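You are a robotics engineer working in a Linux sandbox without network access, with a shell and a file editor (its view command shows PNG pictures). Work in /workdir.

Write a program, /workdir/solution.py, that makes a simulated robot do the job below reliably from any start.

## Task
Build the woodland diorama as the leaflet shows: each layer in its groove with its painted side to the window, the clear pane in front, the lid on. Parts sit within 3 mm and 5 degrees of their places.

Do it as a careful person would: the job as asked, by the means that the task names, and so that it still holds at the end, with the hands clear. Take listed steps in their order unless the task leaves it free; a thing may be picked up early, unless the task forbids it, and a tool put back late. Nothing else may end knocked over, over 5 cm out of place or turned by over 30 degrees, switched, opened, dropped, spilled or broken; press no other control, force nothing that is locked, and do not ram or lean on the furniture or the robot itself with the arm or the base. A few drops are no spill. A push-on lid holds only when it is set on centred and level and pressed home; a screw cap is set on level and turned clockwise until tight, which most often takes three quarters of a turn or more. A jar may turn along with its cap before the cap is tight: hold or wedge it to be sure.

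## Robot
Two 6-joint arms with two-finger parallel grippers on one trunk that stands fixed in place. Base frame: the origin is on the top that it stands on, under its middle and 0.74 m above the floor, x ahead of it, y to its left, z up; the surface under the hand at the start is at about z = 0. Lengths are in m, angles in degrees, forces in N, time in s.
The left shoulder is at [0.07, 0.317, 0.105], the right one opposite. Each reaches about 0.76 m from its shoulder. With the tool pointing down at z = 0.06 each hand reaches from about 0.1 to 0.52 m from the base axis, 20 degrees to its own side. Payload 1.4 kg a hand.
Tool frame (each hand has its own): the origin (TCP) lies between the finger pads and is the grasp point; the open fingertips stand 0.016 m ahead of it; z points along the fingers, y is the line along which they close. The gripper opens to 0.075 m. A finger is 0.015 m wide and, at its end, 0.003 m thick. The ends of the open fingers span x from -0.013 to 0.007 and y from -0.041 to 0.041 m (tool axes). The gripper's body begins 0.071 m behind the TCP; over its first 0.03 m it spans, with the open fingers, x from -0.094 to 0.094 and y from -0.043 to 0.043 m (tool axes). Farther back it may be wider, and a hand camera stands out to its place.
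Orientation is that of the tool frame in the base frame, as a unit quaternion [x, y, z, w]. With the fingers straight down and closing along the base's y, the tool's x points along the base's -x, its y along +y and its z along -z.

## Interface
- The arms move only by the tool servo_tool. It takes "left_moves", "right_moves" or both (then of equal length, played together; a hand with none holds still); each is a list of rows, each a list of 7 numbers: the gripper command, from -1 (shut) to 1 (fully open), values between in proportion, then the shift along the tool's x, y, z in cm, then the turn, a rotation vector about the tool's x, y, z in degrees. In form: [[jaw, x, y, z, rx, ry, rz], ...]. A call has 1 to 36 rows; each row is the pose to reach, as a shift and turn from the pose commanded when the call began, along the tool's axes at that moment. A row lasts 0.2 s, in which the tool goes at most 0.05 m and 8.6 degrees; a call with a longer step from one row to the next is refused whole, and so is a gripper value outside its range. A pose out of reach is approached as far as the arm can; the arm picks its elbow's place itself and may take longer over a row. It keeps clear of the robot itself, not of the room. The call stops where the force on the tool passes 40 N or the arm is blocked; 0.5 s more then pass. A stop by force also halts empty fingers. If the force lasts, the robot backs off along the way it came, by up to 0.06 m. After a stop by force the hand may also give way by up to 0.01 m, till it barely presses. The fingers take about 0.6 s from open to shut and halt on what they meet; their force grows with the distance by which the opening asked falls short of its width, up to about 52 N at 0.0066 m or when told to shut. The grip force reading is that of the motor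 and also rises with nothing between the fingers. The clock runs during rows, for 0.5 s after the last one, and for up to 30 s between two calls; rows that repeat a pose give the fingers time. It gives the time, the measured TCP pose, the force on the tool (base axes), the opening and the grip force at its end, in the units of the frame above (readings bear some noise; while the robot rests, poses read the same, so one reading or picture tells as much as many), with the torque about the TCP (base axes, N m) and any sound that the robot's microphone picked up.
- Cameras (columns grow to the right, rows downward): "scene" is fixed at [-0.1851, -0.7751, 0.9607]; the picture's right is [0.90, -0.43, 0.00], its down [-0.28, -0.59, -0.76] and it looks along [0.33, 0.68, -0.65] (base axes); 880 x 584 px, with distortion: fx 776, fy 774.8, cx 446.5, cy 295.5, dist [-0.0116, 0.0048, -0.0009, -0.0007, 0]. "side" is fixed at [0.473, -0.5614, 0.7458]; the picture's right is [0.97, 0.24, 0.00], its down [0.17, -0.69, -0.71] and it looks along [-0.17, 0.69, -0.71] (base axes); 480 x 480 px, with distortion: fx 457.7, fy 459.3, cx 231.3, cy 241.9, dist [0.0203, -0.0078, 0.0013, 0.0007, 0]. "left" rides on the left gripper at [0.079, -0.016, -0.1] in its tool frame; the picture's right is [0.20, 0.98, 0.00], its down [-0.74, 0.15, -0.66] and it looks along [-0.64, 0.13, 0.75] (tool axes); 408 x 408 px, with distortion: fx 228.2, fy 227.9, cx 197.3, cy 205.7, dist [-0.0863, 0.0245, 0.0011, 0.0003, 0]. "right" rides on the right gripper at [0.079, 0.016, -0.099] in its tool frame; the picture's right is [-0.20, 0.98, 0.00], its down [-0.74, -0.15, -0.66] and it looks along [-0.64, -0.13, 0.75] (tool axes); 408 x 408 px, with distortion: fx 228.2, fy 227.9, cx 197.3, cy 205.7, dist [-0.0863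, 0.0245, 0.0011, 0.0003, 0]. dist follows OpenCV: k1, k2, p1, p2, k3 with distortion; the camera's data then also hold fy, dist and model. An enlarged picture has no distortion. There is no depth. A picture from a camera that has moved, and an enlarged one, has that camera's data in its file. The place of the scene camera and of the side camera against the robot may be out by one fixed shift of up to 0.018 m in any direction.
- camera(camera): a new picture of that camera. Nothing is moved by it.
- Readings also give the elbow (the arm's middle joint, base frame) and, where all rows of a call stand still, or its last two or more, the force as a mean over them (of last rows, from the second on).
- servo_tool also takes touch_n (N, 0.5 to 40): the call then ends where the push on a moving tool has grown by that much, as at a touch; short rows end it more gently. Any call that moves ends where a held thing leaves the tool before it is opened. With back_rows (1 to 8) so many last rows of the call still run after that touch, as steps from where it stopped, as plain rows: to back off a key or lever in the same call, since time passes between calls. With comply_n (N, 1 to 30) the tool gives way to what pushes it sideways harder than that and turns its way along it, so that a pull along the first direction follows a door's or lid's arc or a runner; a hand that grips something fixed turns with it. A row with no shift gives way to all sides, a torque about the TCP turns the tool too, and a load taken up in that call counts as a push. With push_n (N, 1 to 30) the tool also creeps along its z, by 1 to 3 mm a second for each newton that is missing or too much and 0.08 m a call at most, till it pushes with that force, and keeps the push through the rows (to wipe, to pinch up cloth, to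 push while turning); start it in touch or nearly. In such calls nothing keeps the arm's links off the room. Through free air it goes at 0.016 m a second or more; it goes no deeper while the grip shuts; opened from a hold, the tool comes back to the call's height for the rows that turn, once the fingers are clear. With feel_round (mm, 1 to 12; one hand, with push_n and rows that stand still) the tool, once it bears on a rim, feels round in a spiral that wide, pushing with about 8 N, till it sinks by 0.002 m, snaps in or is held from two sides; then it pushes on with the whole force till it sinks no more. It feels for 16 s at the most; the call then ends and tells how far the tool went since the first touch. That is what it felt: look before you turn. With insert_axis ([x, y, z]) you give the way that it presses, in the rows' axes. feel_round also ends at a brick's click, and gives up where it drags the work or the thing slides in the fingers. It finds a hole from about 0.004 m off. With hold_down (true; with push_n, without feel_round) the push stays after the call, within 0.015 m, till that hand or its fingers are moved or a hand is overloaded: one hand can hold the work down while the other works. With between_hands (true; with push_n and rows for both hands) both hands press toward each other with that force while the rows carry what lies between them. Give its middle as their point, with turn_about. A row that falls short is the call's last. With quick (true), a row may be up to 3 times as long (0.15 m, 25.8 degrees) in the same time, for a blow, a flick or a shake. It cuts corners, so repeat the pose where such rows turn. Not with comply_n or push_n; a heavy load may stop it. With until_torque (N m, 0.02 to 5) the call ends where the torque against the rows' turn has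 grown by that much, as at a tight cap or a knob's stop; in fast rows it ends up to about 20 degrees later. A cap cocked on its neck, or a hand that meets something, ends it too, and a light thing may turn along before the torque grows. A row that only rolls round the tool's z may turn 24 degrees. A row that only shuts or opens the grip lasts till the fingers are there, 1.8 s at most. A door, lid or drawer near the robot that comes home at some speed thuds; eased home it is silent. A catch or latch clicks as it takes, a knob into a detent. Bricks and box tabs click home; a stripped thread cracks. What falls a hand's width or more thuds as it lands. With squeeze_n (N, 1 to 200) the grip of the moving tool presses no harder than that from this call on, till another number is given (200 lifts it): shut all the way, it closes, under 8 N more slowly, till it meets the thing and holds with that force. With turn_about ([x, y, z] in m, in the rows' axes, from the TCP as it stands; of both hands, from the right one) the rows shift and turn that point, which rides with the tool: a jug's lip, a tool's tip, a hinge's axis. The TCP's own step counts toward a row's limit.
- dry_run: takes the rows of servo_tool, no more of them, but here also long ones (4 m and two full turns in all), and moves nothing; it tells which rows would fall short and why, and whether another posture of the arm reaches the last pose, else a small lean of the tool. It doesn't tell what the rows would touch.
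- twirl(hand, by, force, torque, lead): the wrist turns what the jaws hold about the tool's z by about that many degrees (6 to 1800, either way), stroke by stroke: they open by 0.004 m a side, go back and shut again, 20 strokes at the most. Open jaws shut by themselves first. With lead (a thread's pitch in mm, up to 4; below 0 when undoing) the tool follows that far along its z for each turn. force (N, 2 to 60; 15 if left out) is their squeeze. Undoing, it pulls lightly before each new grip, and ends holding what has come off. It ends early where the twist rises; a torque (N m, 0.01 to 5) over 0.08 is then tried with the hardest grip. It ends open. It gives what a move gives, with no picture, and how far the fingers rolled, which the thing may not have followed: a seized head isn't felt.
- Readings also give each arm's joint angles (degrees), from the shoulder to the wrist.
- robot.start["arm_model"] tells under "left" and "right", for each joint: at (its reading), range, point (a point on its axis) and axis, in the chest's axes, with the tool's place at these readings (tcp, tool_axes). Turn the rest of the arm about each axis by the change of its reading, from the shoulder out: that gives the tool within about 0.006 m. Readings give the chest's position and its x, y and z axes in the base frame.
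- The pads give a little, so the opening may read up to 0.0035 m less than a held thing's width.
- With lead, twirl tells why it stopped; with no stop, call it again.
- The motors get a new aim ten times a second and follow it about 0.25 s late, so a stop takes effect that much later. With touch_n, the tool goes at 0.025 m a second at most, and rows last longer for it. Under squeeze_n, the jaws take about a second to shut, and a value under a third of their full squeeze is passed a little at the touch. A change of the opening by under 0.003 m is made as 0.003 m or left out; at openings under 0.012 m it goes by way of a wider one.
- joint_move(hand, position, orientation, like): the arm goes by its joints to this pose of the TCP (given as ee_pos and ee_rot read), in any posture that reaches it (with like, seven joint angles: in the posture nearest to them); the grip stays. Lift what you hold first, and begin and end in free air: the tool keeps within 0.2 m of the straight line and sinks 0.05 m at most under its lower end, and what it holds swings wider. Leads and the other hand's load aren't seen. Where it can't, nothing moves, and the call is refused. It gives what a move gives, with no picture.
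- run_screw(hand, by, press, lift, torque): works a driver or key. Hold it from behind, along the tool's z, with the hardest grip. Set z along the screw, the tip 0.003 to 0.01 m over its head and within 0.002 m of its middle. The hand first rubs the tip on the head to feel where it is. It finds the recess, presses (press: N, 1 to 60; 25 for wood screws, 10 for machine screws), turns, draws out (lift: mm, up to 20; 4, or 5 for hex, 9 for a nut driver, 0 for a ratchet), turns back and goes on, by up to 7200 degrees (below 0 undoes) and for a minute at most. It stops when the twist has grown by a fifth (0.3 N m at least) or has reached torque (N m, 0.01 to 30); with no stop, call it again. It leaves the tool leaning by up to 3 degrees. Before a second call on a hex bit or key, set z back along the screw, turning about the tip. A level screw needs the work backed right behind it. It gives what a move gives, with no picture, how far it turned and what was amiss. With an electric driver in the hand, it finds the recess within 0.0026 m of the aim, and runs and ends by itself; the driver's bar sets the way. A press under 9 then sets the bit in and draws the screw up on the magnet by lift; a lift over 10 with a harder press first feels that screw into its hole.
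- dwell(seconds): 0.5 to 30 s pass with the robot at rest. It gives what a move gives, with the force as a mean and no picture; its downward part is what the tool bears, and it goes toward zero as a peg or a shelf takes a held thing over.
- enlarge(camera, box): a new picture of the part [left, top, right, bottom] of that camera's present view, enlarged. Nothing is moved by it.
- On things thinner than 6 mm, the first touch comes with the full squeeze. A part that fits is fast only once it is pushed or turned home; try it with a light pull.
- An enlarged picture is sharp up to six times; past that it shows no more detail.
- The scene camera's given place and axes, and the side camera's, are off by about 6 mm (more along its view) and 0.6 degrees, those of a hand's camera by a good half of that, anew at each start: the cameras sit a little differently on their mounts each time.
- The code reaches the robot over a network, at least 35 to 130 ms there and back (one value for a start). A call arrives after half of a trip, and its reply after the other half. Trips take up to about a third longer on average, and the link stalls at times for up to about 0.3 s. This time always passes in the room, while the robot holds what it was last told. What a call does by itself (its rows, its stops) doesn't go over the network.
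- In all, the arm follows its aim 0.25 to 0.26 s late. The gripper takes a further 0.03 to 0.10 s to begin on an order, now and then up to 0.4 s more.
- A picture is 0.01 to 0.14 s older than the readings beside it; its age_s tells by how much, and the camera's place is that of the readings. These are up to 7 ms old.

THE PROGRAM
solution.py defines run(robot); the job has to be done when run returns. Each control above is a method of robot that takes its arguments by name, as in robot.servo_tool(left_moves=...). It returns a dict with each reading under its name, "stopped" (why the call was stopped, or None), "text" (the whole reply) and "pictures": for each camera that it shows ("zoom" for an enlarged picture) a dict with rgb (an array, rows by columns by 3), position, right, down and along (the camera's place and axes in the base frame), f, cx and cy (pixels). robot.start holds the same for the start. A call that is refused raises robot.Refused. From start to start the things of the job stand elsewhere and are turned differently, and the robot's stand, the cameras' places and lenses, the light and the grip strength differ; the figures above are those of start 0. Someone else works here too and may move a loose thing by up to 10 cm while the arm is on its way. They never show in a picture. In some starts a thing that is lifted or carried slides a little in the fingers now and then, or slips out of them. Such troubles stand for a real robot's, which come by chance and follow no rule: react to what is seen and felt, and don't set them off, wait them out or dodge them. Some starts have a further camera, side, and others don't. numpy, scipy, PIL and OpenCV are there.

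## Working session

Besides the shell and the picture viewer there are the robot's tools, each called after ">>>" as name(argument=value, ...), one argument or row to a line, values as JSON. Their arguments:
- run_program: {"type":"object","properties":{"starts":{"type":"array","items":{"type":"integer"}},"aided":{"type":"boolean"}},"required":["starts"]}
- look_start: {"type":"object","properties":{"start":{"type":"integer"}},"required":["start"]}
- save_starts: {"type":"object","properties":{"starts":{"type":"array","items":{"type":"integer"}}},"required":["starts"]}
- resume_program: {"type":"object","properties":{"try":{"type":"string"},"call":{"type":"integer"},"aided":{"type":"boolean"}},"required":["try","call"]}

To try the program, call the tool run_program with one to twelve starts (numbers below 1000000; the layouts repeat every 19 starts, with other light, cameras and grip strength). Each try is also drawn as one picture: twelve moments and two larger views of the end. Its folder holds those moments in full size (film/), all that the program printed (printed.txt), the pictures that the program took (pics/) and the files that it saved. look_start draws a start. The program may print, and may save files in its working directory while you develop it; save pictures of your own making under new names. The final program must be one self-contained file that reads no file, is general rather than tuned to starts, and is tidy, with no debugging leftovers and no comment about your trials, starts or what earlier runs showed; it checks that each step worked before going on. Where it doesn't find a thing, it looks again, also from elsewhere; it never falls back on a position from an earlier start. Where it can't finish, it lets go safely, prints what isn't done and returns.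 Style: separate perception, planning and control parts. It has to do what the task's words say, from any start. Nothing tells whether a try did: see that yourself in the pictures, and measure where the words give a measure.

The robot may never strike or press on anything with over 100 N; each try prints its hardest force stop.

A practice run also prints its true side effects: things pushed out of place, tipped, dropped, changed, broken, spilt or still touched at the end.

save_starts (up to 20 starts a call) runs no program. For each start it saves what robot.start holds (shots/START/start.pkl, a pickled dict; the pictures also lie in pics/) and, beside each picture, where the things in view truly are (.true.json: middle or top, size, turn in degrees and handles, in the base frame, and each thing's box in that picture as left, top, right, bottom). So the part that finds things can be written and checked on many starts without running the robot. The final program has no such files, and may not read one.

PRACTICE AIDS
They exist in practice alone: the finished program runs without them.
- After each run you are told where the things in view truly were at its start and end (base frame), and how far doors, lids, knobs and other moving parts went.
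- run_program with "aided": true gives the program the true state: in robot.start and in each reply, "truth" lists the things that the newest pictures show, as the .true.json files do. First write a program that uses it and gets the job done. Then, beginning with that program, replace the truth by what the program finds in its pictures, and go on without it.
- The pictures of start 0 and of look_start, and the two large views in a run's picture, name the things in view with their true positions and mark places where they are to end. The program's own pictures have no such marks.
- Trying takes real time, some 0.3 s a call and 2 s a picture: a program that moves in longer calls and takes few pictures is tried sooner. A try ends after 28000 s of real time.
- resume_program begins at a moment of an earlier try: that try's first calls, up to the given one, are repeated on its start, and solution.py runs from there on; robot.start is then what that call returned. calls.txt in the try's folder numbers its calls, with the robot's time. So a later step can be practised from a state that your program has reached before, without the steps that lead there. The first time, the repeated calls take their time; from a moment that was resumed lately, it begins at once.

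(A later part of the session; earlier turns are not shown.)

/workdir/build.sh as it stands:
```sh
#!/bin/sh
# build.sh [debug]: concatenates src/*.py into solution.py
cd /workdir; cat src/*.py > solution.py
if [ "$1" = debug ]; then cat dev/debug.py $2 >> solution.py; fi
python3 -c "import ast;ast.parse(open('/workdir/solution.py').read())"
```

View /workdir/v/a.png

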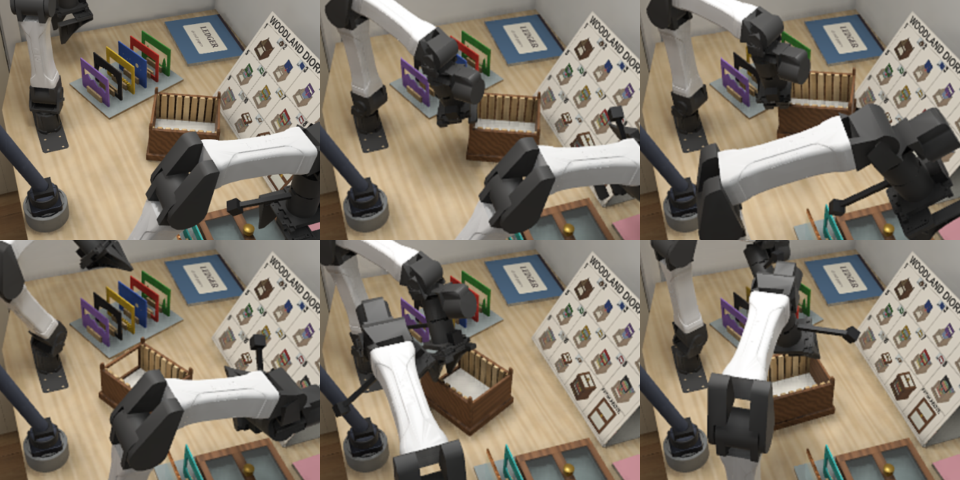

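```bash
cd /workdir && cp solution.py old/solution_047_final.py && ./build.sh debug; cat src/g_*.py
```

```text
# ======================================================================
# Perception: taking pictures and learning from them
# ======================================================================

GOOD_FIT, WRONG_PAINT, FEWEST_MARKS = 0.52, 0.24, 25
STANDING = ("case", "rack", "board", "leaflet")

# agreed: no glimpse shows the rack some slots away from where it was believed to be.
SlotReading = namedtuple("SlotReading", "names turned change agreed")


class Eyes:
    def __init__(self, robot, world):
        self.robot, self.world = robot, world
        self.fixed = [camera for camera in world.cameras if camera not in HANDS]
        for camera in self.fixed:
            world.cameras[camera] = View(camera, robot.start["pictures"][camera], self.colour_cast(camera))

    def colour_cast(self, camera):
        """The tint that a fixed camera gives to the robot's white arms."""
        view = self.world.cameras[camera]
        links = np.concatenate([self.world.robot_balls(hand) for hand in HANDS])
        pixels = view.pixels(apply(inverse(view.pose), links[links[:, 3] > 0.04, :3]))
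        colours = sample(cv2.blur(view.smooth, (5, 5)), pixels[view.holds(pixels)])
        white = colours[(colours.max(1) < 250) & (colours.min(1) > np.maximum(110, 0.8 * colours.max(1)))]
        return np.median(white / white.mean(1, keepdims=True), 0) if len(white) > 2 else 1.0

    def whole(self, camera):
        return View(camera, self.robot.camera(camera=camera)["pictures"][camera], self.world.cameras[camera].cast)

    def close_up(self, camera, names):
        return self.enlarged(camera, np.concatenate([apply(self.world.pose(name), MODELS[name].points) for name in names]))

    def enlarged(self, camera, points):
        view = self.world.cameras[camera]
        pixels = view.pixels(apply(inverse(self.world.camera_pose(camera)), points))
        pixels = pixels[view.holds(pixels)] if view.holds(pixels).any() else np.array([(0, 0), view.size])
        low, high = pixels.min(0) - 14, pixels.max(0) + 14
        half = view.size / 2 * np.clip(((high - low) / view.size).max(), 1 / 5, 1)
        middle = np.clip((low + high) / 2, half, view.size - half)
        reply = self.robot.enlarge(camera=camera, box=np.r_[middle - half, middle + half].round().astype(int).tolist())
        return View(camera, reply["pictures"]["zoom"], view.cast)

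    def marks_in_view(self, camera, name):
        sight = self.world.sight(self.world.cameras[camera], name)
        return 2 * len(sight.borders(self.world.in_camera(camera, name)(), every=2)[0])

    def measure(self, view, name, fewest_marks=FEWEST_MARKS):
        """Learn from a view. True if the thing shows where expected, False if not, None if it is hidden."""
        fit = self.world.fit(view, name)
        if fit.count < fewest_marks:
            return None
        if fit.score <= GOOD_FIT or name in SEATS and self.world.sight(view, name).colour_score(fit) < WRONG_PAINT:
            return False
        self.world.learn(self.world.in_camera(view.camera, name), fit)
        return True

    def look(self, names, cameras, wanted=1, fewest_marks=FEWEST_MARKS):
        """Look with one camera after another until each thing was seen often enough.

        Gives for each thing whether it is where expected, or None if no camera could tell.
        """
        verdicts = {name: [] for name in names}
        for camera in cameras:
            lacking = [name for name in names if sum(verdicts[name]) < wanted]
            if any(self.marks_in_view(camera, name) >= fewest_marks for name in lacking):
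                view = self.close_up(camera, names)
                for name in names:
                    verdict = self.measure(view, name, fewest_marks)
                    verdicts[name] += [] if verdict is None else [verdict]
        return [any(found) if found else None for found in verdicts.values()]

    def search(self, view, name):
        """Search a whole picture for a thing that stands on the table. A known thing is not given up for a glimpse of less."""
        trial, to_match = self.world.fork(), 0.0
        if name in trial.things:
            to_match = 0.8 * marks_met(trial.fit(view, name, quick=True))
        else:
            trial.introduce(name)
        best, best_merit = None, 0.0
        yaws = np.arange(-110, -69, YAW_STEP) if name == "leaflet" else np.arange(0, 360, YAW_STEP)
        for place in likely_places(trial.sight(view, name), trial.camera_pose(view.camera), yaws):
            trial.put(name, None, place, ON_TABLE)
            fit = trial.fit(view, name, quick=True)
            if fit.count > 5 * FEWEST_MARKS and fit.score > GOOD_FIT + 0.12 * (name == "leaflet") and marks_met(fit) > to_match:
                merit = trial.sight(view, name).merit(fit) + 0.1 * (place[0, 1] > 0)
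                if merit > 1.18 and merit + breadth(fit) > best_merit:
                    best, best_merit = (place, fit), merit + breadth(fit)
        if best:
            trial.put(name, None, best[0], ON_EASEL if name == "leaflet" else ON_TABLE)
            sight = trial.sight(view, name)
            fit = max(best[1], trial.fit(view, name), key=lambda found: sight.merit(found) + breadth(found))
            trial.learn(trial.in_camera(view.camera, name), fit)
            trial.missing.discard(name)
            self.world.adopt(trial)
        return best is not None

    def tell_lookalikes_apart(self, name, changes, deviations):
        """Of some poses of a thing that look alike, believe the one that suits all cameras best."""
        world, parent, trials = self.world, self.world.things[name].parent, []
        points = apply(world.pose(name) @ np.array(changes), MODELS[name].points).reshape(-1, 3)
        views = [self.enlarged(camera, points) for camera in world.cameras
                 if self.marks_in_view(camera, name) > 2 * FEWEST_MARKS]
        for change in changes:
            trial, merit = world.fork(), 0.02 * np.allclose(change, np.eye(4))
            trial.put(name, parent, world.relative(name, parent) @ change, deviations)
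            for view in views:
                fit = trial.fit(view, name)
                merit += trial.sight(view, name).merit(fit)
                if fit.score > GOOD_FIT:
                    trial.learn(trial.in_camera(view.camera, name), fit)
            trials.append((merit, trial))
        world.adopt(max(trials, key=lambda pair: pair[0])[1])

    def take_in(self, view, first=None):
        """Measure the standing things that are known, and search the view for the others. Gives those that seemed moved."""
        known = sorted(set(STANDING) & set(self.world.things), key=lambda name: (name != first, STANDING.index(name)))
        moved = [name for name in known if self.measure(view, name, 2 * FEWEST_MARKS) is False and name != "leaflet"]
        for name in STANDING:
            if name in moved or name not in known:
                self.search(view, name)
        return moved

    def glimpse(self, view):
        """A glimpse is a view with the world as it was believed to be then."""
        return view, self.world.fork()

    def glimpses_of_stands(self):
        """Glimpses by the fixed cameras of the rack and the board, where they show as expected."""
        for camera, name in product(self.fixed, SLOTS):
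            if self.marks_in_view(camera, name) > 4 * FEWEST_MARKS:
                view = self.close_up(camera, [name] + self.world.riders(name))
                if self.measure(view, name):
                    yield self.glimpse(view)


def paint_evidence(view, world):
    """How much a view speaks for each layer, either way round, being the one in each slot."""
    evidence = np.zeros((len(UNKNOWN_LAYERS), len(LAYERS), 2))
    for row, slot in enumerate(UNKNOWN_LAYERS):
        sight, in_camera = world.sight(view, slot), world.in_camera(view.camera, slot)()
        for (column, name), way in product(enumerate(LAYERS), (0, 1)):
            sight.members = [(MODELS[name], turn("z", 180 * way))]
            match = sight.colour_match(in_camera)
            evidence[row, column, way] = (match - 0.3).sum() / (len(match) + 30)
    return evidence


def read_slots(glimpses):
    """Tell by their paint which layer stands in which slot and which way round, and by how much the rack is misplaced."""
    readings = []
    for change in RACK_LOOKALIKES:
        trials = [(view, world.fork().move("rack", change)) for view, world in glimpses]
        paints = np.array([paint_evidence(view, world) for view, world in trials])
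        evidence = paints.sum(0) + (0.1, 0)
        slots, layers = linear_sum_assignment(evidence.max(2), maximize=True)
        turned = evidence[slots, layers].argmax(1)
        fits = [world.fit(view, "rack", quick=True) for view, world in trials]
        merits = paints[:, slots, layers, turned] @ (1 - turned / 2) + [5 * marks_met(fit) / (fit.count + 100) for fit in fits]
        readings.append((merits, np.take(list(LAYERS), layers).tolist(), turned, change))
    merits = np.array([reading[0] for reading in readings])
    best, unchanged = merits.sum(1).argmax(), len(merits) // 2
    return SlotReading(*readings[best][1:], best == unchanged and (merits - merits[unchanged]).max() < 0.7)


def find_part(name, glimpses, prior):
    """The pose of a part that suits some glimpses best, and its score."""
    model = FALLEN_MODELS[name]
    probes = probes_of(model, glimpses[0][0])
    return likeliest_pose(model, [Clues(world.sight(view, "rack"), world.camera_pose(view.camera), world.bodies(name), probes)
                                  for view, world in glimpses], prior)
```

>>> run_program(
  starts=[278,279],
)

```text
start 278: the program ran to its end; ended at 595 s after 332 calls; force stops 0; side effects: none; picture: runs/048_start278/film.png
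truly, at the start (base frame, m): diorama case middle [0.256, 0.119, 0.062], turned -105.0 degrees; blue sky layer middle [0.367, 0.404, 0.058], turned -101.0 degrees; purple mountain layer middle [0.234, 0.428, 0.058], turned -101.0 degrees; teal hill layer middle [0.268, -0.198, 0.058], turned -92.0 degrees; green fir layer middle [0.455, 0.387, 0.058], turned -101.0 degrees; yellow fence layer middle [0.323, 0.412, 0.058], turned -101.0 degrees; red toadstool layer middle [0.411, 0.395, 0.058], turned -101.0 degrees; black bough layer middle [0.279, 0.42, 0.058], turned -101.0 degrees; clear pane middle [0.226, -0.197, 0.058], turned -92.0 degrees; skylight lid middle [0.39, -0.203, 0.036], turned -92.0 degrees; lid board middle [0.348, -0.201, 0.014], turned -92.0 degrees; layer rack middle [0.345, 0.408, 0.014], turned -101.0 degrees; floral paper pad middle [0.63, -0.325, 0.006], turned -88.0 degrees; diorama leaflet middle [0.627, 0.084, 0.133], turned -90.0 degrees
truly, at the end (base frame, m): diorama case middle [0.256, 0.119, 0.062], turned -105.0 degrees; blue sky layer middle [0.323, 0.102, 0.072], turned -105.0 degrees; purple mountain layer middle [0.304, 0.106, 0.072], turned -105.0 degrees; teal hill layer middle [0.285, 0.11, 0.072], turned -105.0 degrees; green fir layer middle [0.266, 0.117, 0.072], turned -105.0 degrees; yellow fence layer middle [0.246, 0.121, 0.072], turned -105.0 degrees; red toadstool layer middle [0.226, 0.126, 0.072], turned -105.0 degrees; black bough layer middle [0.207, 0.132, 0.072], turned -105.0 degrees; clear pane middle [0.188, 0.136, 0.072], turned -105.0 degrees; skylight lid middle [0.255, 0.118, 0.125], turned -105.0 degrees; layer rack middle [0.345, 0.408, 0.014], turned -101.0 degrees; lid board middle [0.348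, -0.201, 0.014], turned -92.0 degrees; floral paper pad middle [0.63, -0.325, 0.006], turned -88.0 degrees; diorama leaflet middle [0.627, 0.084, 0.133], turned -90.0 degrees; ledger paper pad middle [0.63, 0.56, 0.006], turned -93.0 degrees
done=9 real=766 cpu=92 calls=332 red layer is out of reach. | black layer is out of reach. | clear pane caught on rim. | clear pane caught on rim.

start 279: the program ran to its end; ended at 666 s after 399 calls; force stops 0; side effects: none; picture: runs/048_start279/film.png
truly, at the start (base frame, m): diorama case middle [0.389, 0.129, 0.062], turned -115.0 degrees; blue sky layer middle [0.338, 0.425, 0.058], turned -69.0 degrees; purple mountain layer middle [0.212, 0.376, 0.058], turned -69.0 degrees; teal hill layer middle [0.279, -0.213, 0.058], turned -91.0 degrees; green fir layer middle [0.422, 0.458, 0.058], turned -69.0 degrees; yellow fence layer middle [0.296, 0.409, 0.058], turned -69.0 degrees; red toadstool layer middle [0.38, 0.442, 0.058], turned -69.0 degrees; black bough layer middle [0.254, 0.393, 0.058], turned -69.0 degrees; clear pane middle [0.237, -0.212, 0.058], turned -91.0 degrees; skylight lid middle [0.401, -0.215, 0.036], turned -91.0 degrees; lid board middle [0.359, -0.214, 0.014], turned -91.0 degrees; layer rack middle [0.318, 0.417, 0.014], turned -69.0 degrees; floral paper pad middle [0.63, -0.325, 0.006], turned -88.0 degrees; door lever middle [-0.111, 0.772, 0.281], turned to -0.0 degrees (shut 0.0, open 40.0); diorama leaflet middle [0.625, 0.06, 0.133], turned -90.0 degrees
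truly, at the end (base frame, m): diorama case middle [0.389, 0.129, 0.062], turned -115.0 degrees; blue sky layer middle [0.452, 0.099, 0.072], turned -115.0 degrees; purple mountain layer middle [0.434, 0.109, 0.072], turned -115.0 degrees; teal hill layer middle [0.416, 0.116, 0.072], turned -115.0 degrees; green fir layer middle [0.398, 0.125, 0.072], turned -115.0 degrees; yellow fence layer middle [0.379, 0.133, 0.072], turned -114.0 degrees; red toadstool layer middle [0.361, 0.142, 0.072], turned -115.0 degrees; black bough layer middle [0.343, 0.149, 0.072], turned -115.0 degrees; clear pane middle [0.325, 0.159, 0.072], turned -115.0 degrees; skylight lid middle [0.388, 0.129, 0.125], turned -115.0 degrees; layer rack middle [0.318, 0.417, 0.014], turned -69.0 degrees; lid board middle [0.359, -0.214, 0.014], turned -91.0 degrees; floral paper pad middle [0.63, -0.325, 0.006], turned -88.0 degrees; ledger paper pad middle [0.63, 0.56, 0.006], turned -93.0 degrees
truly, parts that move: door lever turns from 0 (shut) to 40 (open) degrees: -0 at the start, -0 to -0 on the way, -0 at the end
done=9 real=875 cpu=79 calls=399
```

```bash
cd /workdir; cat dev/t_replay.py; ls runs/047_start279/pics | head -50 | tr '\n' ' '; echo; cat runs/047_start279/pics/013_*.json | head -c 900; echo; grep -v "call[0-9]" runs/048_start279/debug.txt | head -120 | cut -c1-130
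```

```text
# t_replay.py RUN N : take_in on the logged views up to fit N
from common import *
L=loadlog(sys.argv[1]); log=L['log'][:int(sys.argv[2])]
class R: start=L['start']
w=World(L['start']); eyes=Eyes(R,w); last=None
for i,e in enumerate(log):
    h=hash(e['view']['jpg'].tobytes())
    if h==last: continue
    last=h
    for hand in HANDS:
        m=e['world']['motors'][hand]; keep=np.exp(-np.abs(m-w.motors[hand])/20); w.fade((hand,'play'),keep,JOINT_PLAY*np.sqrt(1-keep**2)); w.motors[hand]=m
    w.opening=dict(e['world']['opening'])
    moved=eyes.take_in(logview(e['view']))
    print(i,e['view']['camera'],moved,' '.join(f"{n}{np.round(w.pose(n)[:3,3]*1000).astype(int)}{heading(w.pose(n)):.0f}" for n in STANDING if n in w.things),np.round(np.degrees(w.value('leaflet')[3:5]),1) if 'leaflet' in w.things else '',flush=True)
000_left.json 000_left.png 000_right.json 000_right.png 000_scene.json 000_scene.png 000_side.json 000_side.png 004_scene.json 004_scene.png 005_side.json 005_side.png 007_left.json 007_left.png 010_left.json 010_left.png 012_right.json 012_right.png 015_right.json 015_right.png 016_zoom.json 016_zoom.png 017_zoom.json 017_zoom.png 018_zoom.json 018_zoom.png 019_zoom.json 019_zoom.png 023_zoom.json 023_zoom.png 024_zoom.json 024_zoom.png 025_zoom.json 025_zoom.png 026_zoom.json 026_zoom.png 032_zoom.json 032_zoom.png 033_zoom.json 033_zoom.png 035_zoom.json 035_zoom.png 036_zoom.json 036_zoom.png 048_zoom.json 048_zoom.png 049_zoom.json 049_zoom.png 050_zoom.json 050_zoom.png 

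survey [] t=0.0 real=0 call=0
    fit#0 scene case 0.75 n649 c0.86/246 [-2.9 -5.7  5.3  0.2 -0.4  5.5]
    fit#1 scene case 0.45 n515 c0.71/216 [  3.1 -13.    1.    0.1  -0.1  -4.3]
    fit#2 scene case 0.76 n667 c0.84/249 [ 2.   5.6  4.6 -0.2  0.4  5.5]
    fit#3 scene case 0.27 n659 c0.64/291 [ 22.6  -1.5 -10.7   0.2  -0.4   0.2]
    fit#4 scene case 0.76 n656 c0.81/256 [ 2.1  5.7  4.7 -0.2  0.4  5.5]
    fit#5 scene rack 0.48 n941 c0.24/1273 [ 3.1 -3.3 -3.2  0.   0.1  1.4]
    fit#6 scene rack 0.75 n576 c0.73/1299 [-4.2  4.3 -4.6  0.2 -0.2  1.2]
    fit#7 scene rack 0.25 n887 c0.31/1486 [ 7.  46.2 -2.5  0.2  0.  -9.6]
    fit#8 scene rack 0.37 n925 c0.27/1318 [ 9.6 -4.8 -1.9 -0.1  0.1  1.4]
    fit#9 scene rack 0.75 n576 c0.75/1270 [-4.2  4.3 -4.6  0.2 -0.2  1.2]
    fit#10 scene board 0.27 n433 c0.38/569 [26.9 26.2 -0.6  0.   0.   5.9]
    fit#11 scene board 0.45 n277 c0.61/443 [-5.9  2.1 -0.5  0.1 -0.1  1.1]
    fit#12 scene board 0.29 n575 c0.23/497 [39.2 52.5  0.3  0.1 -0.1 -9.2]
    fit#13 scene board 0.68 n278 c0.73/350 [-7.1 -3.8 -0.8 -0.1  0.1 -1.2]
    fit#14 scene board 0.68 n278 c0.74/301 [-7.1 -3.7 -0.8 -0.1  0.1 -1.2]
    fit#15 scene leaflet 0.46 n211 c0.75/254 [ -6.6 -22.2   0.6   0.    0.   10.1]
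    fit#16 scene leaflet 0.30 n229 c0.87/244 [ 63.3 -30.8  -0.8  -0.1  -0.1  -4.5]
    fit#17 scene leaflet 0.38 n232 c0.77/271 [ 4.3  1.4  1.  -0.1  0.1 -9.4]
    fit#18 scene leaflet 0.69 n176 c0.84/203 [26.5  8.6  0.4  0.   0.3 10.5]
    fit#19 scene leaflet 0.78 n173 c0.88/207 [ 40.6 -11.2   9.   -3.6  -0.5   9.9]
    fit#20 side case 0.68 n464 c0.93/260 [ 10.8   9.4 -10.5   0.    0.   -0.3]
    fit#21 side rack 0.61 n1555 c0.57/1455 [-0.9  1.1 -1.7  0.2 -0.2 -0.2]
    fit#22 side board 0.56 n221 c0.68/214 [-0.3  0.7  0.6  0.  -0.1  0.1]
    fit#23 side leaflet 0.68 n155 c0.87/217 [-3.9  6.  -4.2  0.4  0.1  0.3]
    fit#24 scene case 0.70 n333 c0.82/53 [-0.1  0.1  0.   0.   0.   0. ]
    fit#25 scene rack 0.74 n576 c0.75/1290 [-1.2  1.  -1.3  0.1  0.   0. ]
    fit#26 scene board 0.73 n500 c0.71/581 [-0.5  0.2 -0.9 -0.1  0.1  0. ]
    fit#27 scene leaflet 0.79 n182 c0.85/119 [0.  0.  0.3 0.  0.1 0. ]
    fit#28 side case 0.69 n465 c0.96/269 [ 0.  -0.1  0.1  0.   0.1  0. ]
    fit#29 side rack 0.62 n1364 c0.56/1469 [-0.2  0.1 -0.3  0.1  0.   0. ]
    fit#30 side board 0.70 n541 c0.76/477 [0.2 0.3 0.5 0.  0.  0. ]
    fit#31 side leaflet 0.67 n155 c0.85/219 [ 1.   0.1  0.2  0.1 -0.1  0. ]
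    fit#32 left case 0.71 n434 c0.94/247 [ 9.4 11.3 -7.4 -1.   1.3 -3.8]
    fit#33 left rack 0.65 n188 c0.88/342 [-1.8  0.8  1.  -0.1  0.3  0.1]
    fit#34 left board 0.76 n182 c0.93/196 [-0.3  0.  -1.9  0.1  0.2  0.1]
    fit#35 left leaflet 0.75 n87 c0.86/204 [-2.  -0.9 -2.4 -0.3 -0.1  0. ]
    fit#36 left rack 0.61 n861 c0.72/1257 [19.5 -0.2 -1.4 -0.3  0.1  0.4]
    fit#37 left case 0.73 n54 c0.95/93 [ 0.8 -0.3  1.2  0.  -0.1 -0.1]
    fit#38 left board 0.00 n0 c-1.00/0 [0. 0. 0. 0. 0. 0.]
    fit#39 left leaflet 0.76 n12 c1.00/1 [-1.   0.1 -4.2 -0.4  0.1  0.1]
    fit#40 right case 0.72 n620 c0.92/278 [ -8.1 -17.6   2.   -0.8   1.1   1. ]
    fit#41 right rack 0.00 n0 c-1.00/0 [0. 0. 0. 0. 0. 0.]
    fit#42 right board 0.68 n134 c0.76/92 [-0.2 -0.7 -0.9  0.   0.1  0. ]
    fit#43 right leaflet 0.77 n117 c0.83/239 [-1.3 -0.6  0.2  0.1  0.1  0.2]
    fit#44 right board 0.67 n540 c0.65/565 [ 0.9 -1.5 -2.8 -0.3 -0.4  0. ]
    fit#45 right case 0.00 n0 c-1.00/0 [0. 0. 0. 0. 0. 0.]
    fit#46 right rack 0.00 n0 c-1.00/0 [0. 0. 0. 0. 0. 0.]
    fit#47 right leaflet 0.83 n30 c0.89/32 [-0.5 -0.6 -2.2 -0.1 -0.1  0.1]
    fit#48 scene rack 0.79 n548 c0.78/1292 [-0.6  1.4 -0.9 -0.1  0.  -0.1]
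    fit#49 scene board 0.75 n317 c0.78/469 [-0.8  0.7 -2.3 -0.2  0.1  0. ]
    fit#50 side rack 0.69 n1380 c0.68/1467 [ 0.   1.  -0.2  0.   0.  -0.1]
    fit#51 side board 0.72 n555 c0.78/541 [-0.1  0.3 -0.1  0.   0.   0. ]
    fit#52 left rack 0.59 n150 c0.84/134 [-0.2  0.7 -0.6  0.   0.   0. ]
    fit#53 left rack 0.48 n906 c0.66/979 [0.  0.  0.3 0.  0.2 0.1]
    fit#54 right rack 0.00 n0 c-1.00/0 [0. 0. 0. 0. 0. 0.]
    fit#55 right rack 0.00 n0 c-1.00/0 [0. 0. 0. 0. 0. 0.]
    fit#56 scene rack 0.54 n526 c0.59/1261 [-0.1  0.5 -0.1  0.   0.   0. ]
    fit#57 scene rack 0.00 n0 c-1.00/0 [0. 0. 0. 0. 0. 0.]
    fit#58 side rack 0.55 n1338 c0.59/1269 [-0.1  0.3 -0.1 -0.1  0.   0. ]
    fit#59 side rack 0.48 n63 c0.44/53 [ 0.   0.1 -0.1  0.   0.   0. ]
    fit#60 left rack 0.64 n182 c0.87/229 [-0.2  0.7 -0.3  0.   0.   0.1]
    fit#61 left rack 0.53 n910 c0.67/1166 [-0.1  0.   0.3  0.   0.2  0.1]
    fit#62 right rack 0.00 n0 c-1.00/0 [0. 0. 0. 0. 0. 0.]
    fit#63 right rack 0.00 n0 c-1.00/0 [0. 0. 0. 0. 0. 0.]
    fit#64 scene rack 0.62 n553 c0.71/1260 [-0.2  0.5 -0.2 -0.1  0.   0. ]
    fit#65 scene rack 0.00 n0 c-1.00/0 [0. 0. 0. 0. 0. 0.]
    fit#66 side rack 0.57 n1473 c0.62/1492 [-0.1  0.4 -0.1  0.   0.   0. ]
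    fit#67 side rack 0.52 n57 c0.56/40 [ 0.   0.1 -0.1  0.   0.   0. ]
    fit#68 left rack 0.65 n190 c0.85/308 [-0.2  0.7 -0.6  0.   0.   0.1]
    fit#69 left rack 0.61 n872 c0.74/1247 [-0.1 -0.1  0.  -0.1  0.2  0.1]
    fit#70 right rack 0.00 n0 c-1.00/0 [0. 0. 0. 0. 0. 0.]
    fit#71 right rack 0.00 n0 c-1.00/0 [0. 0. 0. 0. 0. 0.]
    fit#72 scene rack 0.79 n549 c0.82/1308 [-0.4  0.7 -0.4 -0.1  0.   0. ]
    fit#73 scene rack 0.00 n0 c-1.00/0 [0. 0. 0. 0. 0. 0.]
    fit#74 side rack 0.69 n1382 c0.67/1427 [ 0.   0.4 -0.1  0.   0.   0. ]
    fit#75 side rack 0.66 n49 c0.65/25 [-0.1  0.2 -0.1  0.   0.   0. ]
    fit#76 left rack 0.65 n180 c0.85/391 [-0.2  0.7 -0.4  0.   0.   0.1]
    fit#77 left rack 0.58 n658 c0.73/1263 [-0.1  0.2 -0.2 -0.1  0.1  0.1]
    fit#78 right rack 0.00 n0 c-1.00/0 [0. 0. 0. 0. 0. 0.]
    fit#79 right rack 0.00 n0 c-1.00/0 [0. 0. 0. 0. 0. 0.]
    fit#80 scene rack 0.64 n543 c0.69/1281 [-0.1  0.5 -0.3 -0.1  0.   0. ]
    fit#81 scene rack 0.00 n0 c-1.00/0 [0. 0. 0. 0. 0. 0.]
    fit#82 side rack 0.62 n1188 c0.61/1353 [0.1 0.4 0.  0.  0.  0. ]
    fit#83 side rack 0.58 n34 c0.55/20 [0.  0.1 0.  0.  0.  0. ]
    fit#84 left rack 0.65 n172 c0.82/517 [-0.3  0.5 -0.1  0.1  0.   0.1]
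    fit#85 left rack 0.56 n541 c0.75/1364 [-0.2  0.2 -0.5 -0.2  0.1  0. ]
    fit#86 right rack 0.00 n0 c-1.00/0 [0. 0. 0. 0. 0. 0.]
    fit#87 right rack 0.00 n0 c-1.00/0 [0. 0. 0. 0. 0. 0.]
    fit#88 scene rack 0.56 n534 c0.75/1300 [ 0.   0.4 -0.2 -0.1  0.   0. ]
    fit#89 scene rack 0.00 n0 c-1.00/0 [0. 0. 0. 0. 0. 0.]
    fit#90 side rack 0.62 n780 c0.79/1016 [0.3 0.4 0.  0.  0.  0. ]
    fit#91 side rack 0.74 n13 c0.74/11 [0. 0. 0. 0. 0. 0.]
   case None [ 399.3  124.6    0.3    0.     0.  -115.6]
   rack None [331.9 413.   -0.2   0.    0.  -69.8]
   board None [ 363.5 -219.6   -0.1    0.     0.   -92.3]
   lid board [ 0. 42.  8.  0.  0.  0.]
   leaflet None [634.4  50.6   2.3  -2.5   2.6 -90.8]
   purple layer rack [   0.  -112.5    8.     0.     0.     0. ]
   black layer rack [  0.  -67.5   8.    0.    0.    0. ]
   yellow layer rack [  0.  -22.5   8.    0.    0.    0. ]
   blue layer rack [ 0.  22.5  8.   0.   0.   0. ]
   red layer rack [ 0.  67.5  8.   0.   0.   0. ]
   green layer rack [  0.  112.5   8.    0.    0.    0. ]
   clear pane board [   0. -122.    8.    0.    0.    0.]
   teal layer board [  0. -80.   8.   0.   0.   0.]
    fit#92 scene case 0.54 n174 c0.93/126 [-0.1  0.4 -0.2  0.   0.2  0. ]
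    fit#93 right case 0.51 n554 c0.70/279 [-1.  -3.5 -0.7 -0.1  0.1  0.4]
    fit#94 left case 0.51 n543 c0.69/285 [-2.9  2.9  2.5  0.4  0.1  0.3]
    fit#95 side case 0.47 n411 c0.76/256 [-0.1 -0.1  0.2  0.   0.   0. ]
    fit#96 scene case 0.62 n230 c0.94/164 [-0.1  0.4 -0.3  0.   0.2  0. ]
    fit#97 right case 0.61 n524 c0.84/273 [-1.3 -3.4 -0.6 -0.2  0.1  0.4]
    fit#98 left case 0.61 n526 c0.83/283 [-3.1  2.9  2.8  0.4  0.1  0.3]
    fit#99 side case 0.54 n428 c0.83/260 [ 0.  -0.1  0.2  0.   0.1  0. ]
    fit#100 scene case 0.79 n282 c0.95/163 [ 0.   0.4 -0.2 -0.1  0.2  0. ]
    fit#101 right case 0.78 n502 c0.95/260 [-1.4 -3.5 -0.7 -0.1  0.1  0.4]
    fit#102 left case 0.76 n511 c0.94/266 [-3.3  3.1  3.   0.5  0.1  0.2]
    fit#103 side case 0.79 n444 c0.96/269 [ 0.  -0.2  0.3 -0.1  0.1  0. ]
    fit#104 scene case 0.62 n336 c0.85/210 [ 0.1  0.4 -0.2  0.   0.2  0. ]
    fit#105 right case 0.59 n483 c0.79/233 [-1.6 -3.7 -0.6 -0.1  0.1  0.4]cat: 'runs/047_start279/pics/013_*.json': No such file or directory
```

```bash
cd /workdir && cat src/j_*.py; cat dev/common.py
```

```text
# ======================================================================
# Control: taking the cameras to where they can see things
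# ======================================================================

FAINTEST_FIND = 0.03


def hands_by_nearness(point):
    return HANDS if point[1] > 0 else HANDS[::-1]


class Scout:
    def __init__(self, world, eyes, arms):
        self.world, self.eyes, self.arms, self.fallen = world, eyes, arms, set()

    def cameras(self, first):
        return [first, OTHER[first], *self.eyes.fixed]

    def survey(self):
        """Find everything, learn how the arms are bent, and tell the layers apart."""
        world, eyes = self.world, self.eyes
        for camera in eyes.fixed:
            eyes.take_in(world.cameras[camera])
        for hand in HANDS:
            above = solve_joints(hand, shift(z=0.025) @ world.pose(hand))
            self.arms.follow({hand: [above, raised(above[0])]}, BRISK)
        self.overview()
        self.find_the_rest()
        first_belief = world.fork()
        for _ in range(3):
            world.go_back(first_belief)
            reading = read_slots([*self.calibrate("left"), *self.calibrate("right"), *eyes.glimpses_of_stands()])
            if reading.agreed:
                break
            first_belief.move("rack", reading.change)
        world.name_layers(reading)

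    def overview(self):
        for camera in self.eyes.fixed:
            self.eyes.take_in(self.eyes.whole(camera))

    def scan(self, hand, patch, way):
        """Search a patch of the room with a hand's camera, from about some direction."""
        with suppress(NoWay):
            self.arms.travel(hand, viewpoint(self.world, hand, patch, lambda ways: 2 * ways @ way))
        self.eyes.take_in(self.eyes.whole(hand))

    def find_the_rest(self):
        """Let the hands' cameras search for what the fixed ones have not shown."""
        world = self.world
        for y, hand in product((0.2, 0.45, 0.0), HANDS):
            if world.missing:
                self.scan(hand, corners((0.2, 0.45), both(0.1), (0, 0.1)) + (0, SIDE[hand] * y, 0), UP)
        if world.missing == {"case"}:
            world.put("case", None, between_stands(world), ON_TABLE)
            self.find_fallen("case")
        if world.missing:
            raise Trouble("not found: " + ", ".join(world.missing))
        for hand in HANDS:
            if "leaflet" not in world.things:
                self.scan(hand, corners((0.5, 0.65), both(0.25), (0, 0.25)) + (0, world.middle("case")[1], 0), (-0.8, 0, 0.6))

    def calibrate(self, hand):
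        """Show a hand's camera the case and a stand, anew if they do not agree on how the arm is bent. Gives its glimpses."""
        world, eyes = self.world, self.eyes
        for attempt, slant in enumerate((0.8, 1.1, 0.6)):
            if attempt:
                self.arms.park(hand)
                world.forget_bend(hand)
                self.overview()
            glimpses, agreed = [], True
            for name in "case", max(SLOTS, key=lambda stand: SIDE[hand] * world.pose(stand)[1, 3]):
                self.point_camera(hand, name, slant)
                view = eyes.whole(hand)
                agreed &= name not in eyes.take_in(view, name)
                glimpses.append(eyes.glimpse(view))
            if agreed:
                break
        return glimpses

    def point_camera(self, hand, name, slant=0.8):
        """Look at a thing from its front and from above. A hand that holds something only gets out of the way."""
        world = self.world
        if world.riders(hand):
            return self.arms.park(hand)
        wanted = unit(UP - slant * world.pose(name)[:3, 1])
        points = np.concatenate([world.outline(part) for part in [name] + world.riders(name)])
        with suppress(NoWay):
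            self.arms.travel(hand, viewpoint(world, hand, points, lambda ways: 3 * ways @ wanted))

    def point_cameras(self, name):
        """Look at a thing with both hands. The one that is more in the way goes first."""
        world = self.world
        for hand in sorted(HANDS, key=lambda hand: (not world.riders(hand), gap(world.pose(hand), world.pose(name))[0])):
            self.point_camera(hand, name)

    def post_watcher(self, hand, name, tool, postures=()):
        """Put the other hand out of the way, where its camera will see the part go into the case."""
        world = self.world
        entry = world.pose("case") @ SEATS[name] @ shift(z=handling_of(name).seating[-3][0])
        points = np.r_[apply(entry, MODELS[name].bounds), world.outline("case")[1::2]]
        track, front = seating_track(world, hand, name, tool), -entry[:3, 1]
        postures = [*postures, *(() if track is None else solve_joints(hand, track[[-1, 0, -3]]))]
        self.arms.travel(OTHER[hand], viewpoint(world, OTHER[hand], points,
                                                lambda ways: 3 * (ways @ front).clip(None, 0.65), postures))

    def confirm(self, names, first_camera, wanted=1):
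        for name, seen in zip(names, self.eyes.look(names, self.cameras(first_camera), wanted)):
            if not seen:
                raise Trouble(f"the {name} is not where it was expected")

    def watch(self, name, first_camera, beside=(), wanted=2):
        """Measure a held part, which may have slid in the fingers, and the things beside it."""
        self.world.doubt_grip(name)
        self.confirm([*beside, name], first_camera, wanted)

    def views_of(self, name):
        """Pictures from the cameras as they stand, then from elsewhere."""
        eyes, hands = self.eyes, hands_by_nearness(self.world.middle(name))
        yield from map(eyes.whole, [*eyes.fixed, *hands])
        for slant, hand in product((0.8, 0.1), hands):
            self.point_camera(hand, name, slant)
            yield from map(eyes.whole, [hand, *eyes.fixed])

    def in_place(self, name):
        """Whether the case or a stand is about where it was; None if no camera can tell."""
        self.world.doubt(name, NUDGED)
        cameras = self.cameras(hands_by_nearness(self.world.middle(name))[0])
        return self.eyes.look([name], cameras, fewest_marks=5 * FEWEST_MARKS)[0]

    def locate(self, name):
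        """Make sure where the case or a stand is, and search for it if it was moved."""
        if not self.in_place(name):
            self.find_standing(name)
        self.world.missing.discard(name)

    def look_again(self, name):
        """Whether a part shows in its slot or at its seat, from better viewpoints."""
        world, parent = self.world, self.world.things[name].parent
        near = hands_by_nearness(world.middle(name))[0]
        if parent == "case":
            world.put(name, parent, SEATS[name], LET_GO)
            self.point_cameras("case")
        else:
            self.locate(parent)
            self.locate("case")
            self.point_camera(near, name, 0.5)
        return self.eyes.look([parent, name], self.cameras(near), 2)[1]

    def find_standing(self, name):
        self.world.missing.add(name)
        if not any(self.eyes.search(view, name) for view in self.views_of(name)):
            raise Trouble(f"the {name} is not to be found")

    def inspect_case(self):
        """Whenever the case has been found anew, make sure of its front and of its grooves."""
        world = self.world
        if "case" not in world.inspected:
            self.point_cameras("case")
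            self.eyes.tell_lookalikes_apart("case", CASE_LOOKALIKES, ON_TABLE / 8 if upright(world.pose("case")) else ROUGHLY)
            world.inspected.add("case")

    def inspect_slide(self, name):
        """Find out how far a layer has been pushed along its length."""
        self.eyes.tell_lookalikes_apart(name, SLIDES, IN_SLOT if self.world.things[name].parent else ROUGHLY)

    def inspect_way_up(self, name):
        """Make sure which way up a painted layer is held, if it has ever fallen."""
        if name in self.fallen and name not in EITHER_WAY_ROUND:
            self.eyes.tell_lookalikes_apart(name, WAYS_UP, PINCHED)

    def find_in_fingers(self, name, hand):
        """Show a held part to the other hand's camera, and find out how it hangs."""
        world, eyes, arms, other = self.world, self.eyes, self.arms, OTHER[hand]
        arms.park(other)
        arms.travel(hand, showing_posture(world, hand, name))
        glimpses, face = [], world.pose(name)[:3, 1]
        for slant in 0.9, 0.6:
            with suppress(NoWay):
                arms.travel(other, viewpoint(world, other, world.outline(name),
                                             lambda ways: -6 * np.abs(np.abs(ways @ face) - slant)))
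            glimpses += [eyes.glimpse(eyes.enlarged(camera, world.middle(name) + corners(*[both(0.08)] * 3)))
                         for camera in self.cameras(other)[:1 if glimpses else None]]
        found = find_part(name, glimpses, InFingers(world.pose(name), apply(world.pose(hand), PINCH * UP)))[0]
        world.put(name, hand, inverse(world.pose(hand)) @ found, ROUGHLY)
        self.confirm([name], other, 3)

    def look_round(self, site, reach, earlier):
        """Glimpses of a place from directions that differ from each other and from those of earlier glimpses."""
        world, eyes, glimpses = self.world, self.eyes, []
        patch = np.r_[site + corners(*[(-reach, 0, reach)] * 2, [0]), site + corners(both(0.05), both(0.05), [0.07])]
        near, far = hands_by_nearness(site)
        for step, hand in enumerate([near, far if abs(site[1]) < 0.3 else near]):
            used = unit([seen.camera_pose(view.camera)[:3, 3] - site for view, seen in earlier + glimpses
                         if view.camera in HANDS] + [-UP])
            with suppress(NoWay):
                self.arms.travel(hand, viewpoint(
                    world, hand, patch, lambda ways: 6 * ways[:, 2].clip(None, 0.8) - 8 * (ways @ used.T).max(1).clip(0.7),
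                    distance=0.17 + 1.5 * reach))
            for camera in [hand, *eyes.fixed][:None if step else 1]:
                view = eyes.enlarged(camera, site + 1.3 * (patch - site))
                eyes.take_in(view)
                glimpses.append(eyes.glimpse(view))
        return glimpses

    def search_site(self, name, site):
        """Look at a site from afar, then closely at whatever seems to be the part. Gives its pose, or None."""
        glimpses, aim = self.look_round(site, 0.18, []), np.full(3, np.inf)
        for _ in range(4):
            found, score = find_part(name, glimpses, OnGround(FALLEN_MODELS[name], self.world.bodies(name), site))
            middle = apply(found, FALLEN_MODELS[name].middle)
            if np.linalg.norm(middle - aim) < 0.04:
                return found if score > FAINTEST_FIND else None
            glimpses, aim = glimpses[:4] + glimpses[4:][-4:] + self.look_round(middle, 0.08, glimpses), middle
        return None

    def adopt(self, name, found):
        """Take a pose that was found as a thing's own. Gives whether the thing's edges bear it out."""
        world = self.world
        if name in EITHER_WAY_ROUND and found[:3, 0] @ world.pose("case")[:3, 0] < 0:
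            found = found @ turn("z", 180)
        if name == "case" and upright(found):
            world.put(name, None, on_table(*found[:2, 3], heading(found)), ON_TABLE / 3)
        else:
            world.put(name, None, found, ROUGHLY)
        return self.eyes.look([name], self.cameras(hands_by_nearness(world.middle(name))[0]), 2)[0]

    def find_fallen(self, name):
        """Search for a part round the place where it was last, then over the rest of the table."""
        world, site = self.world, self.world.middle(name) * (1, 1, 0)
        for hand in hands_by_nearness(site):
            self.arms.park(hand)
            self.arms.open_to(hand, 0.0)
        others = sorted(corners((0.1, 0.35), (-0.45, -0.15, 0.15, 0.45), [0]), key=lambda other: np.linalg.norm(other - site))
        for place in site, site, *others, site:
            with world.lacking(name):
                found = self.search_site(name, place)
            if found is not None and self.adopt(name, found):
                self.fallen.add(name)
                return
        raise Hopeless(f"the {name} has fallen out of sight")
import sys,glob,json,pickle,os
def load_src(g,upto=None):
    for f in sorted(glob.glob('/workdir/src/*.py')):
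        exec(compile(open(f).read(),f,'exec'),g)
        if upto and os.path.basename(f).startswith(upto): break
load_src(globals())
np.set_printoptions(precision=4,suppress=True,linewidth=170)
def truth(s):
    T={}
    for f in glob.glob(f'/workdir/shots/{s%19}/pics/*.true.json'):
        for t in json.load(open(f))['things']: T[t['name']]=t
    return T
def tpose(t): return on_table(t['centre'][0],t['centre'][1],t['yaw'])
def start(s): return pickle.load(open(f'/workdir/shots/{s}/start.pkl','rb'))
def loadlog(run): return pickle.load(open(glob.glob(f'/workdir/runs/{run}*/log.pkl')[0],'rb'))
def sheet(ims,cols,out='/workdir/v/a.png',size=None,labels=None):
    ims=[np.ascontiguousarray(i) for i in ims]
    if size: ims=[cv2.resize(i,(int(i.shape[1]*size/i.shape[0]),size),interpolation=cv2.INTER_AREA if i.shape[0]>size else cv2.INTER_CUBIC) for i in ims]
    h=max(i.shape[0] for i in ims); w=max(i.shape[1] for i in ims); rows=-(-len(ims)//cols)
    S=np.zeros((rows*h,cols*w,3),np.uint8)
    for k,i in enumerate(ims):
        i=i.copy(); cv2.putText(i,str(labels[k] if labels else k),(4,16),0,0.55,(255,0,255),2)
        S[k//cols*h:k//cols*h+i.shape[0],k%cols*w:k%cols*w+i.shape[1]]=i
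    cv2.imwrite(out,S[:,:,::-1])
def overlay(view,items,k=2):
    im=cv2.resize((255*(view.rgb/255.)**.8).astype(np.uint8),None,fx=k,fy=k,interpolation=cv2.INTER_CUBIC)
    for px,al,w in items:
        for p,a,c in zip(px,al,w):
            p=(p+.5)*k-.5
            if np.abs(p).max()>1e4: continue
            cv2.line(im,tuple(((p-2*a)*16).astype(int).tolist()),tuple(((p+2*a)*16).astype(int).tolist()),(0,255,0) if c>.5 else (255,0,0),1,cv2.LINE_AA,4)
    return im
def restore(L,snap):
    w=World(L['start']); w.mean=snap['mean'].copy(); w.cov=snap['cov'].astype(float); w.places=dict(snap['places']); w.things={k:Thing(*v) for k,v in snap['things'].items()}
    w.motors=dict(snap['motors']); w.opening=dict(snap['opening']); w.missing=set(snap.get('missing',())); return w
def logview(d):
    p=d['pose']; return View(d['camera'],dict(rgb=cv2.imdecode(d['jpg'],1),right=p[:3,0],down=p[:3,1],along=p[:3,2],position=p[:3,3],f=d['focal'][0],fy=d['focal'][1],cx=d['centre'][0],cy=d['centre'][1],dist=d['dist']),d['cast'])
def drawfit(w,view,name,P,k=1):
    e=Edges(w.sight(view,name),P,np.diag(MODEL_ERROR**2))
    if e.count<8: return overlay(view,[],k)
    e.settle(np.zeros((1,6)),np.zeros(6),np.diag(MODEL_ERROR**-2.)*100)
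    return overlay(view,[(e.pixels,e.along,e.sure)],k)
yaw_of=heading
```

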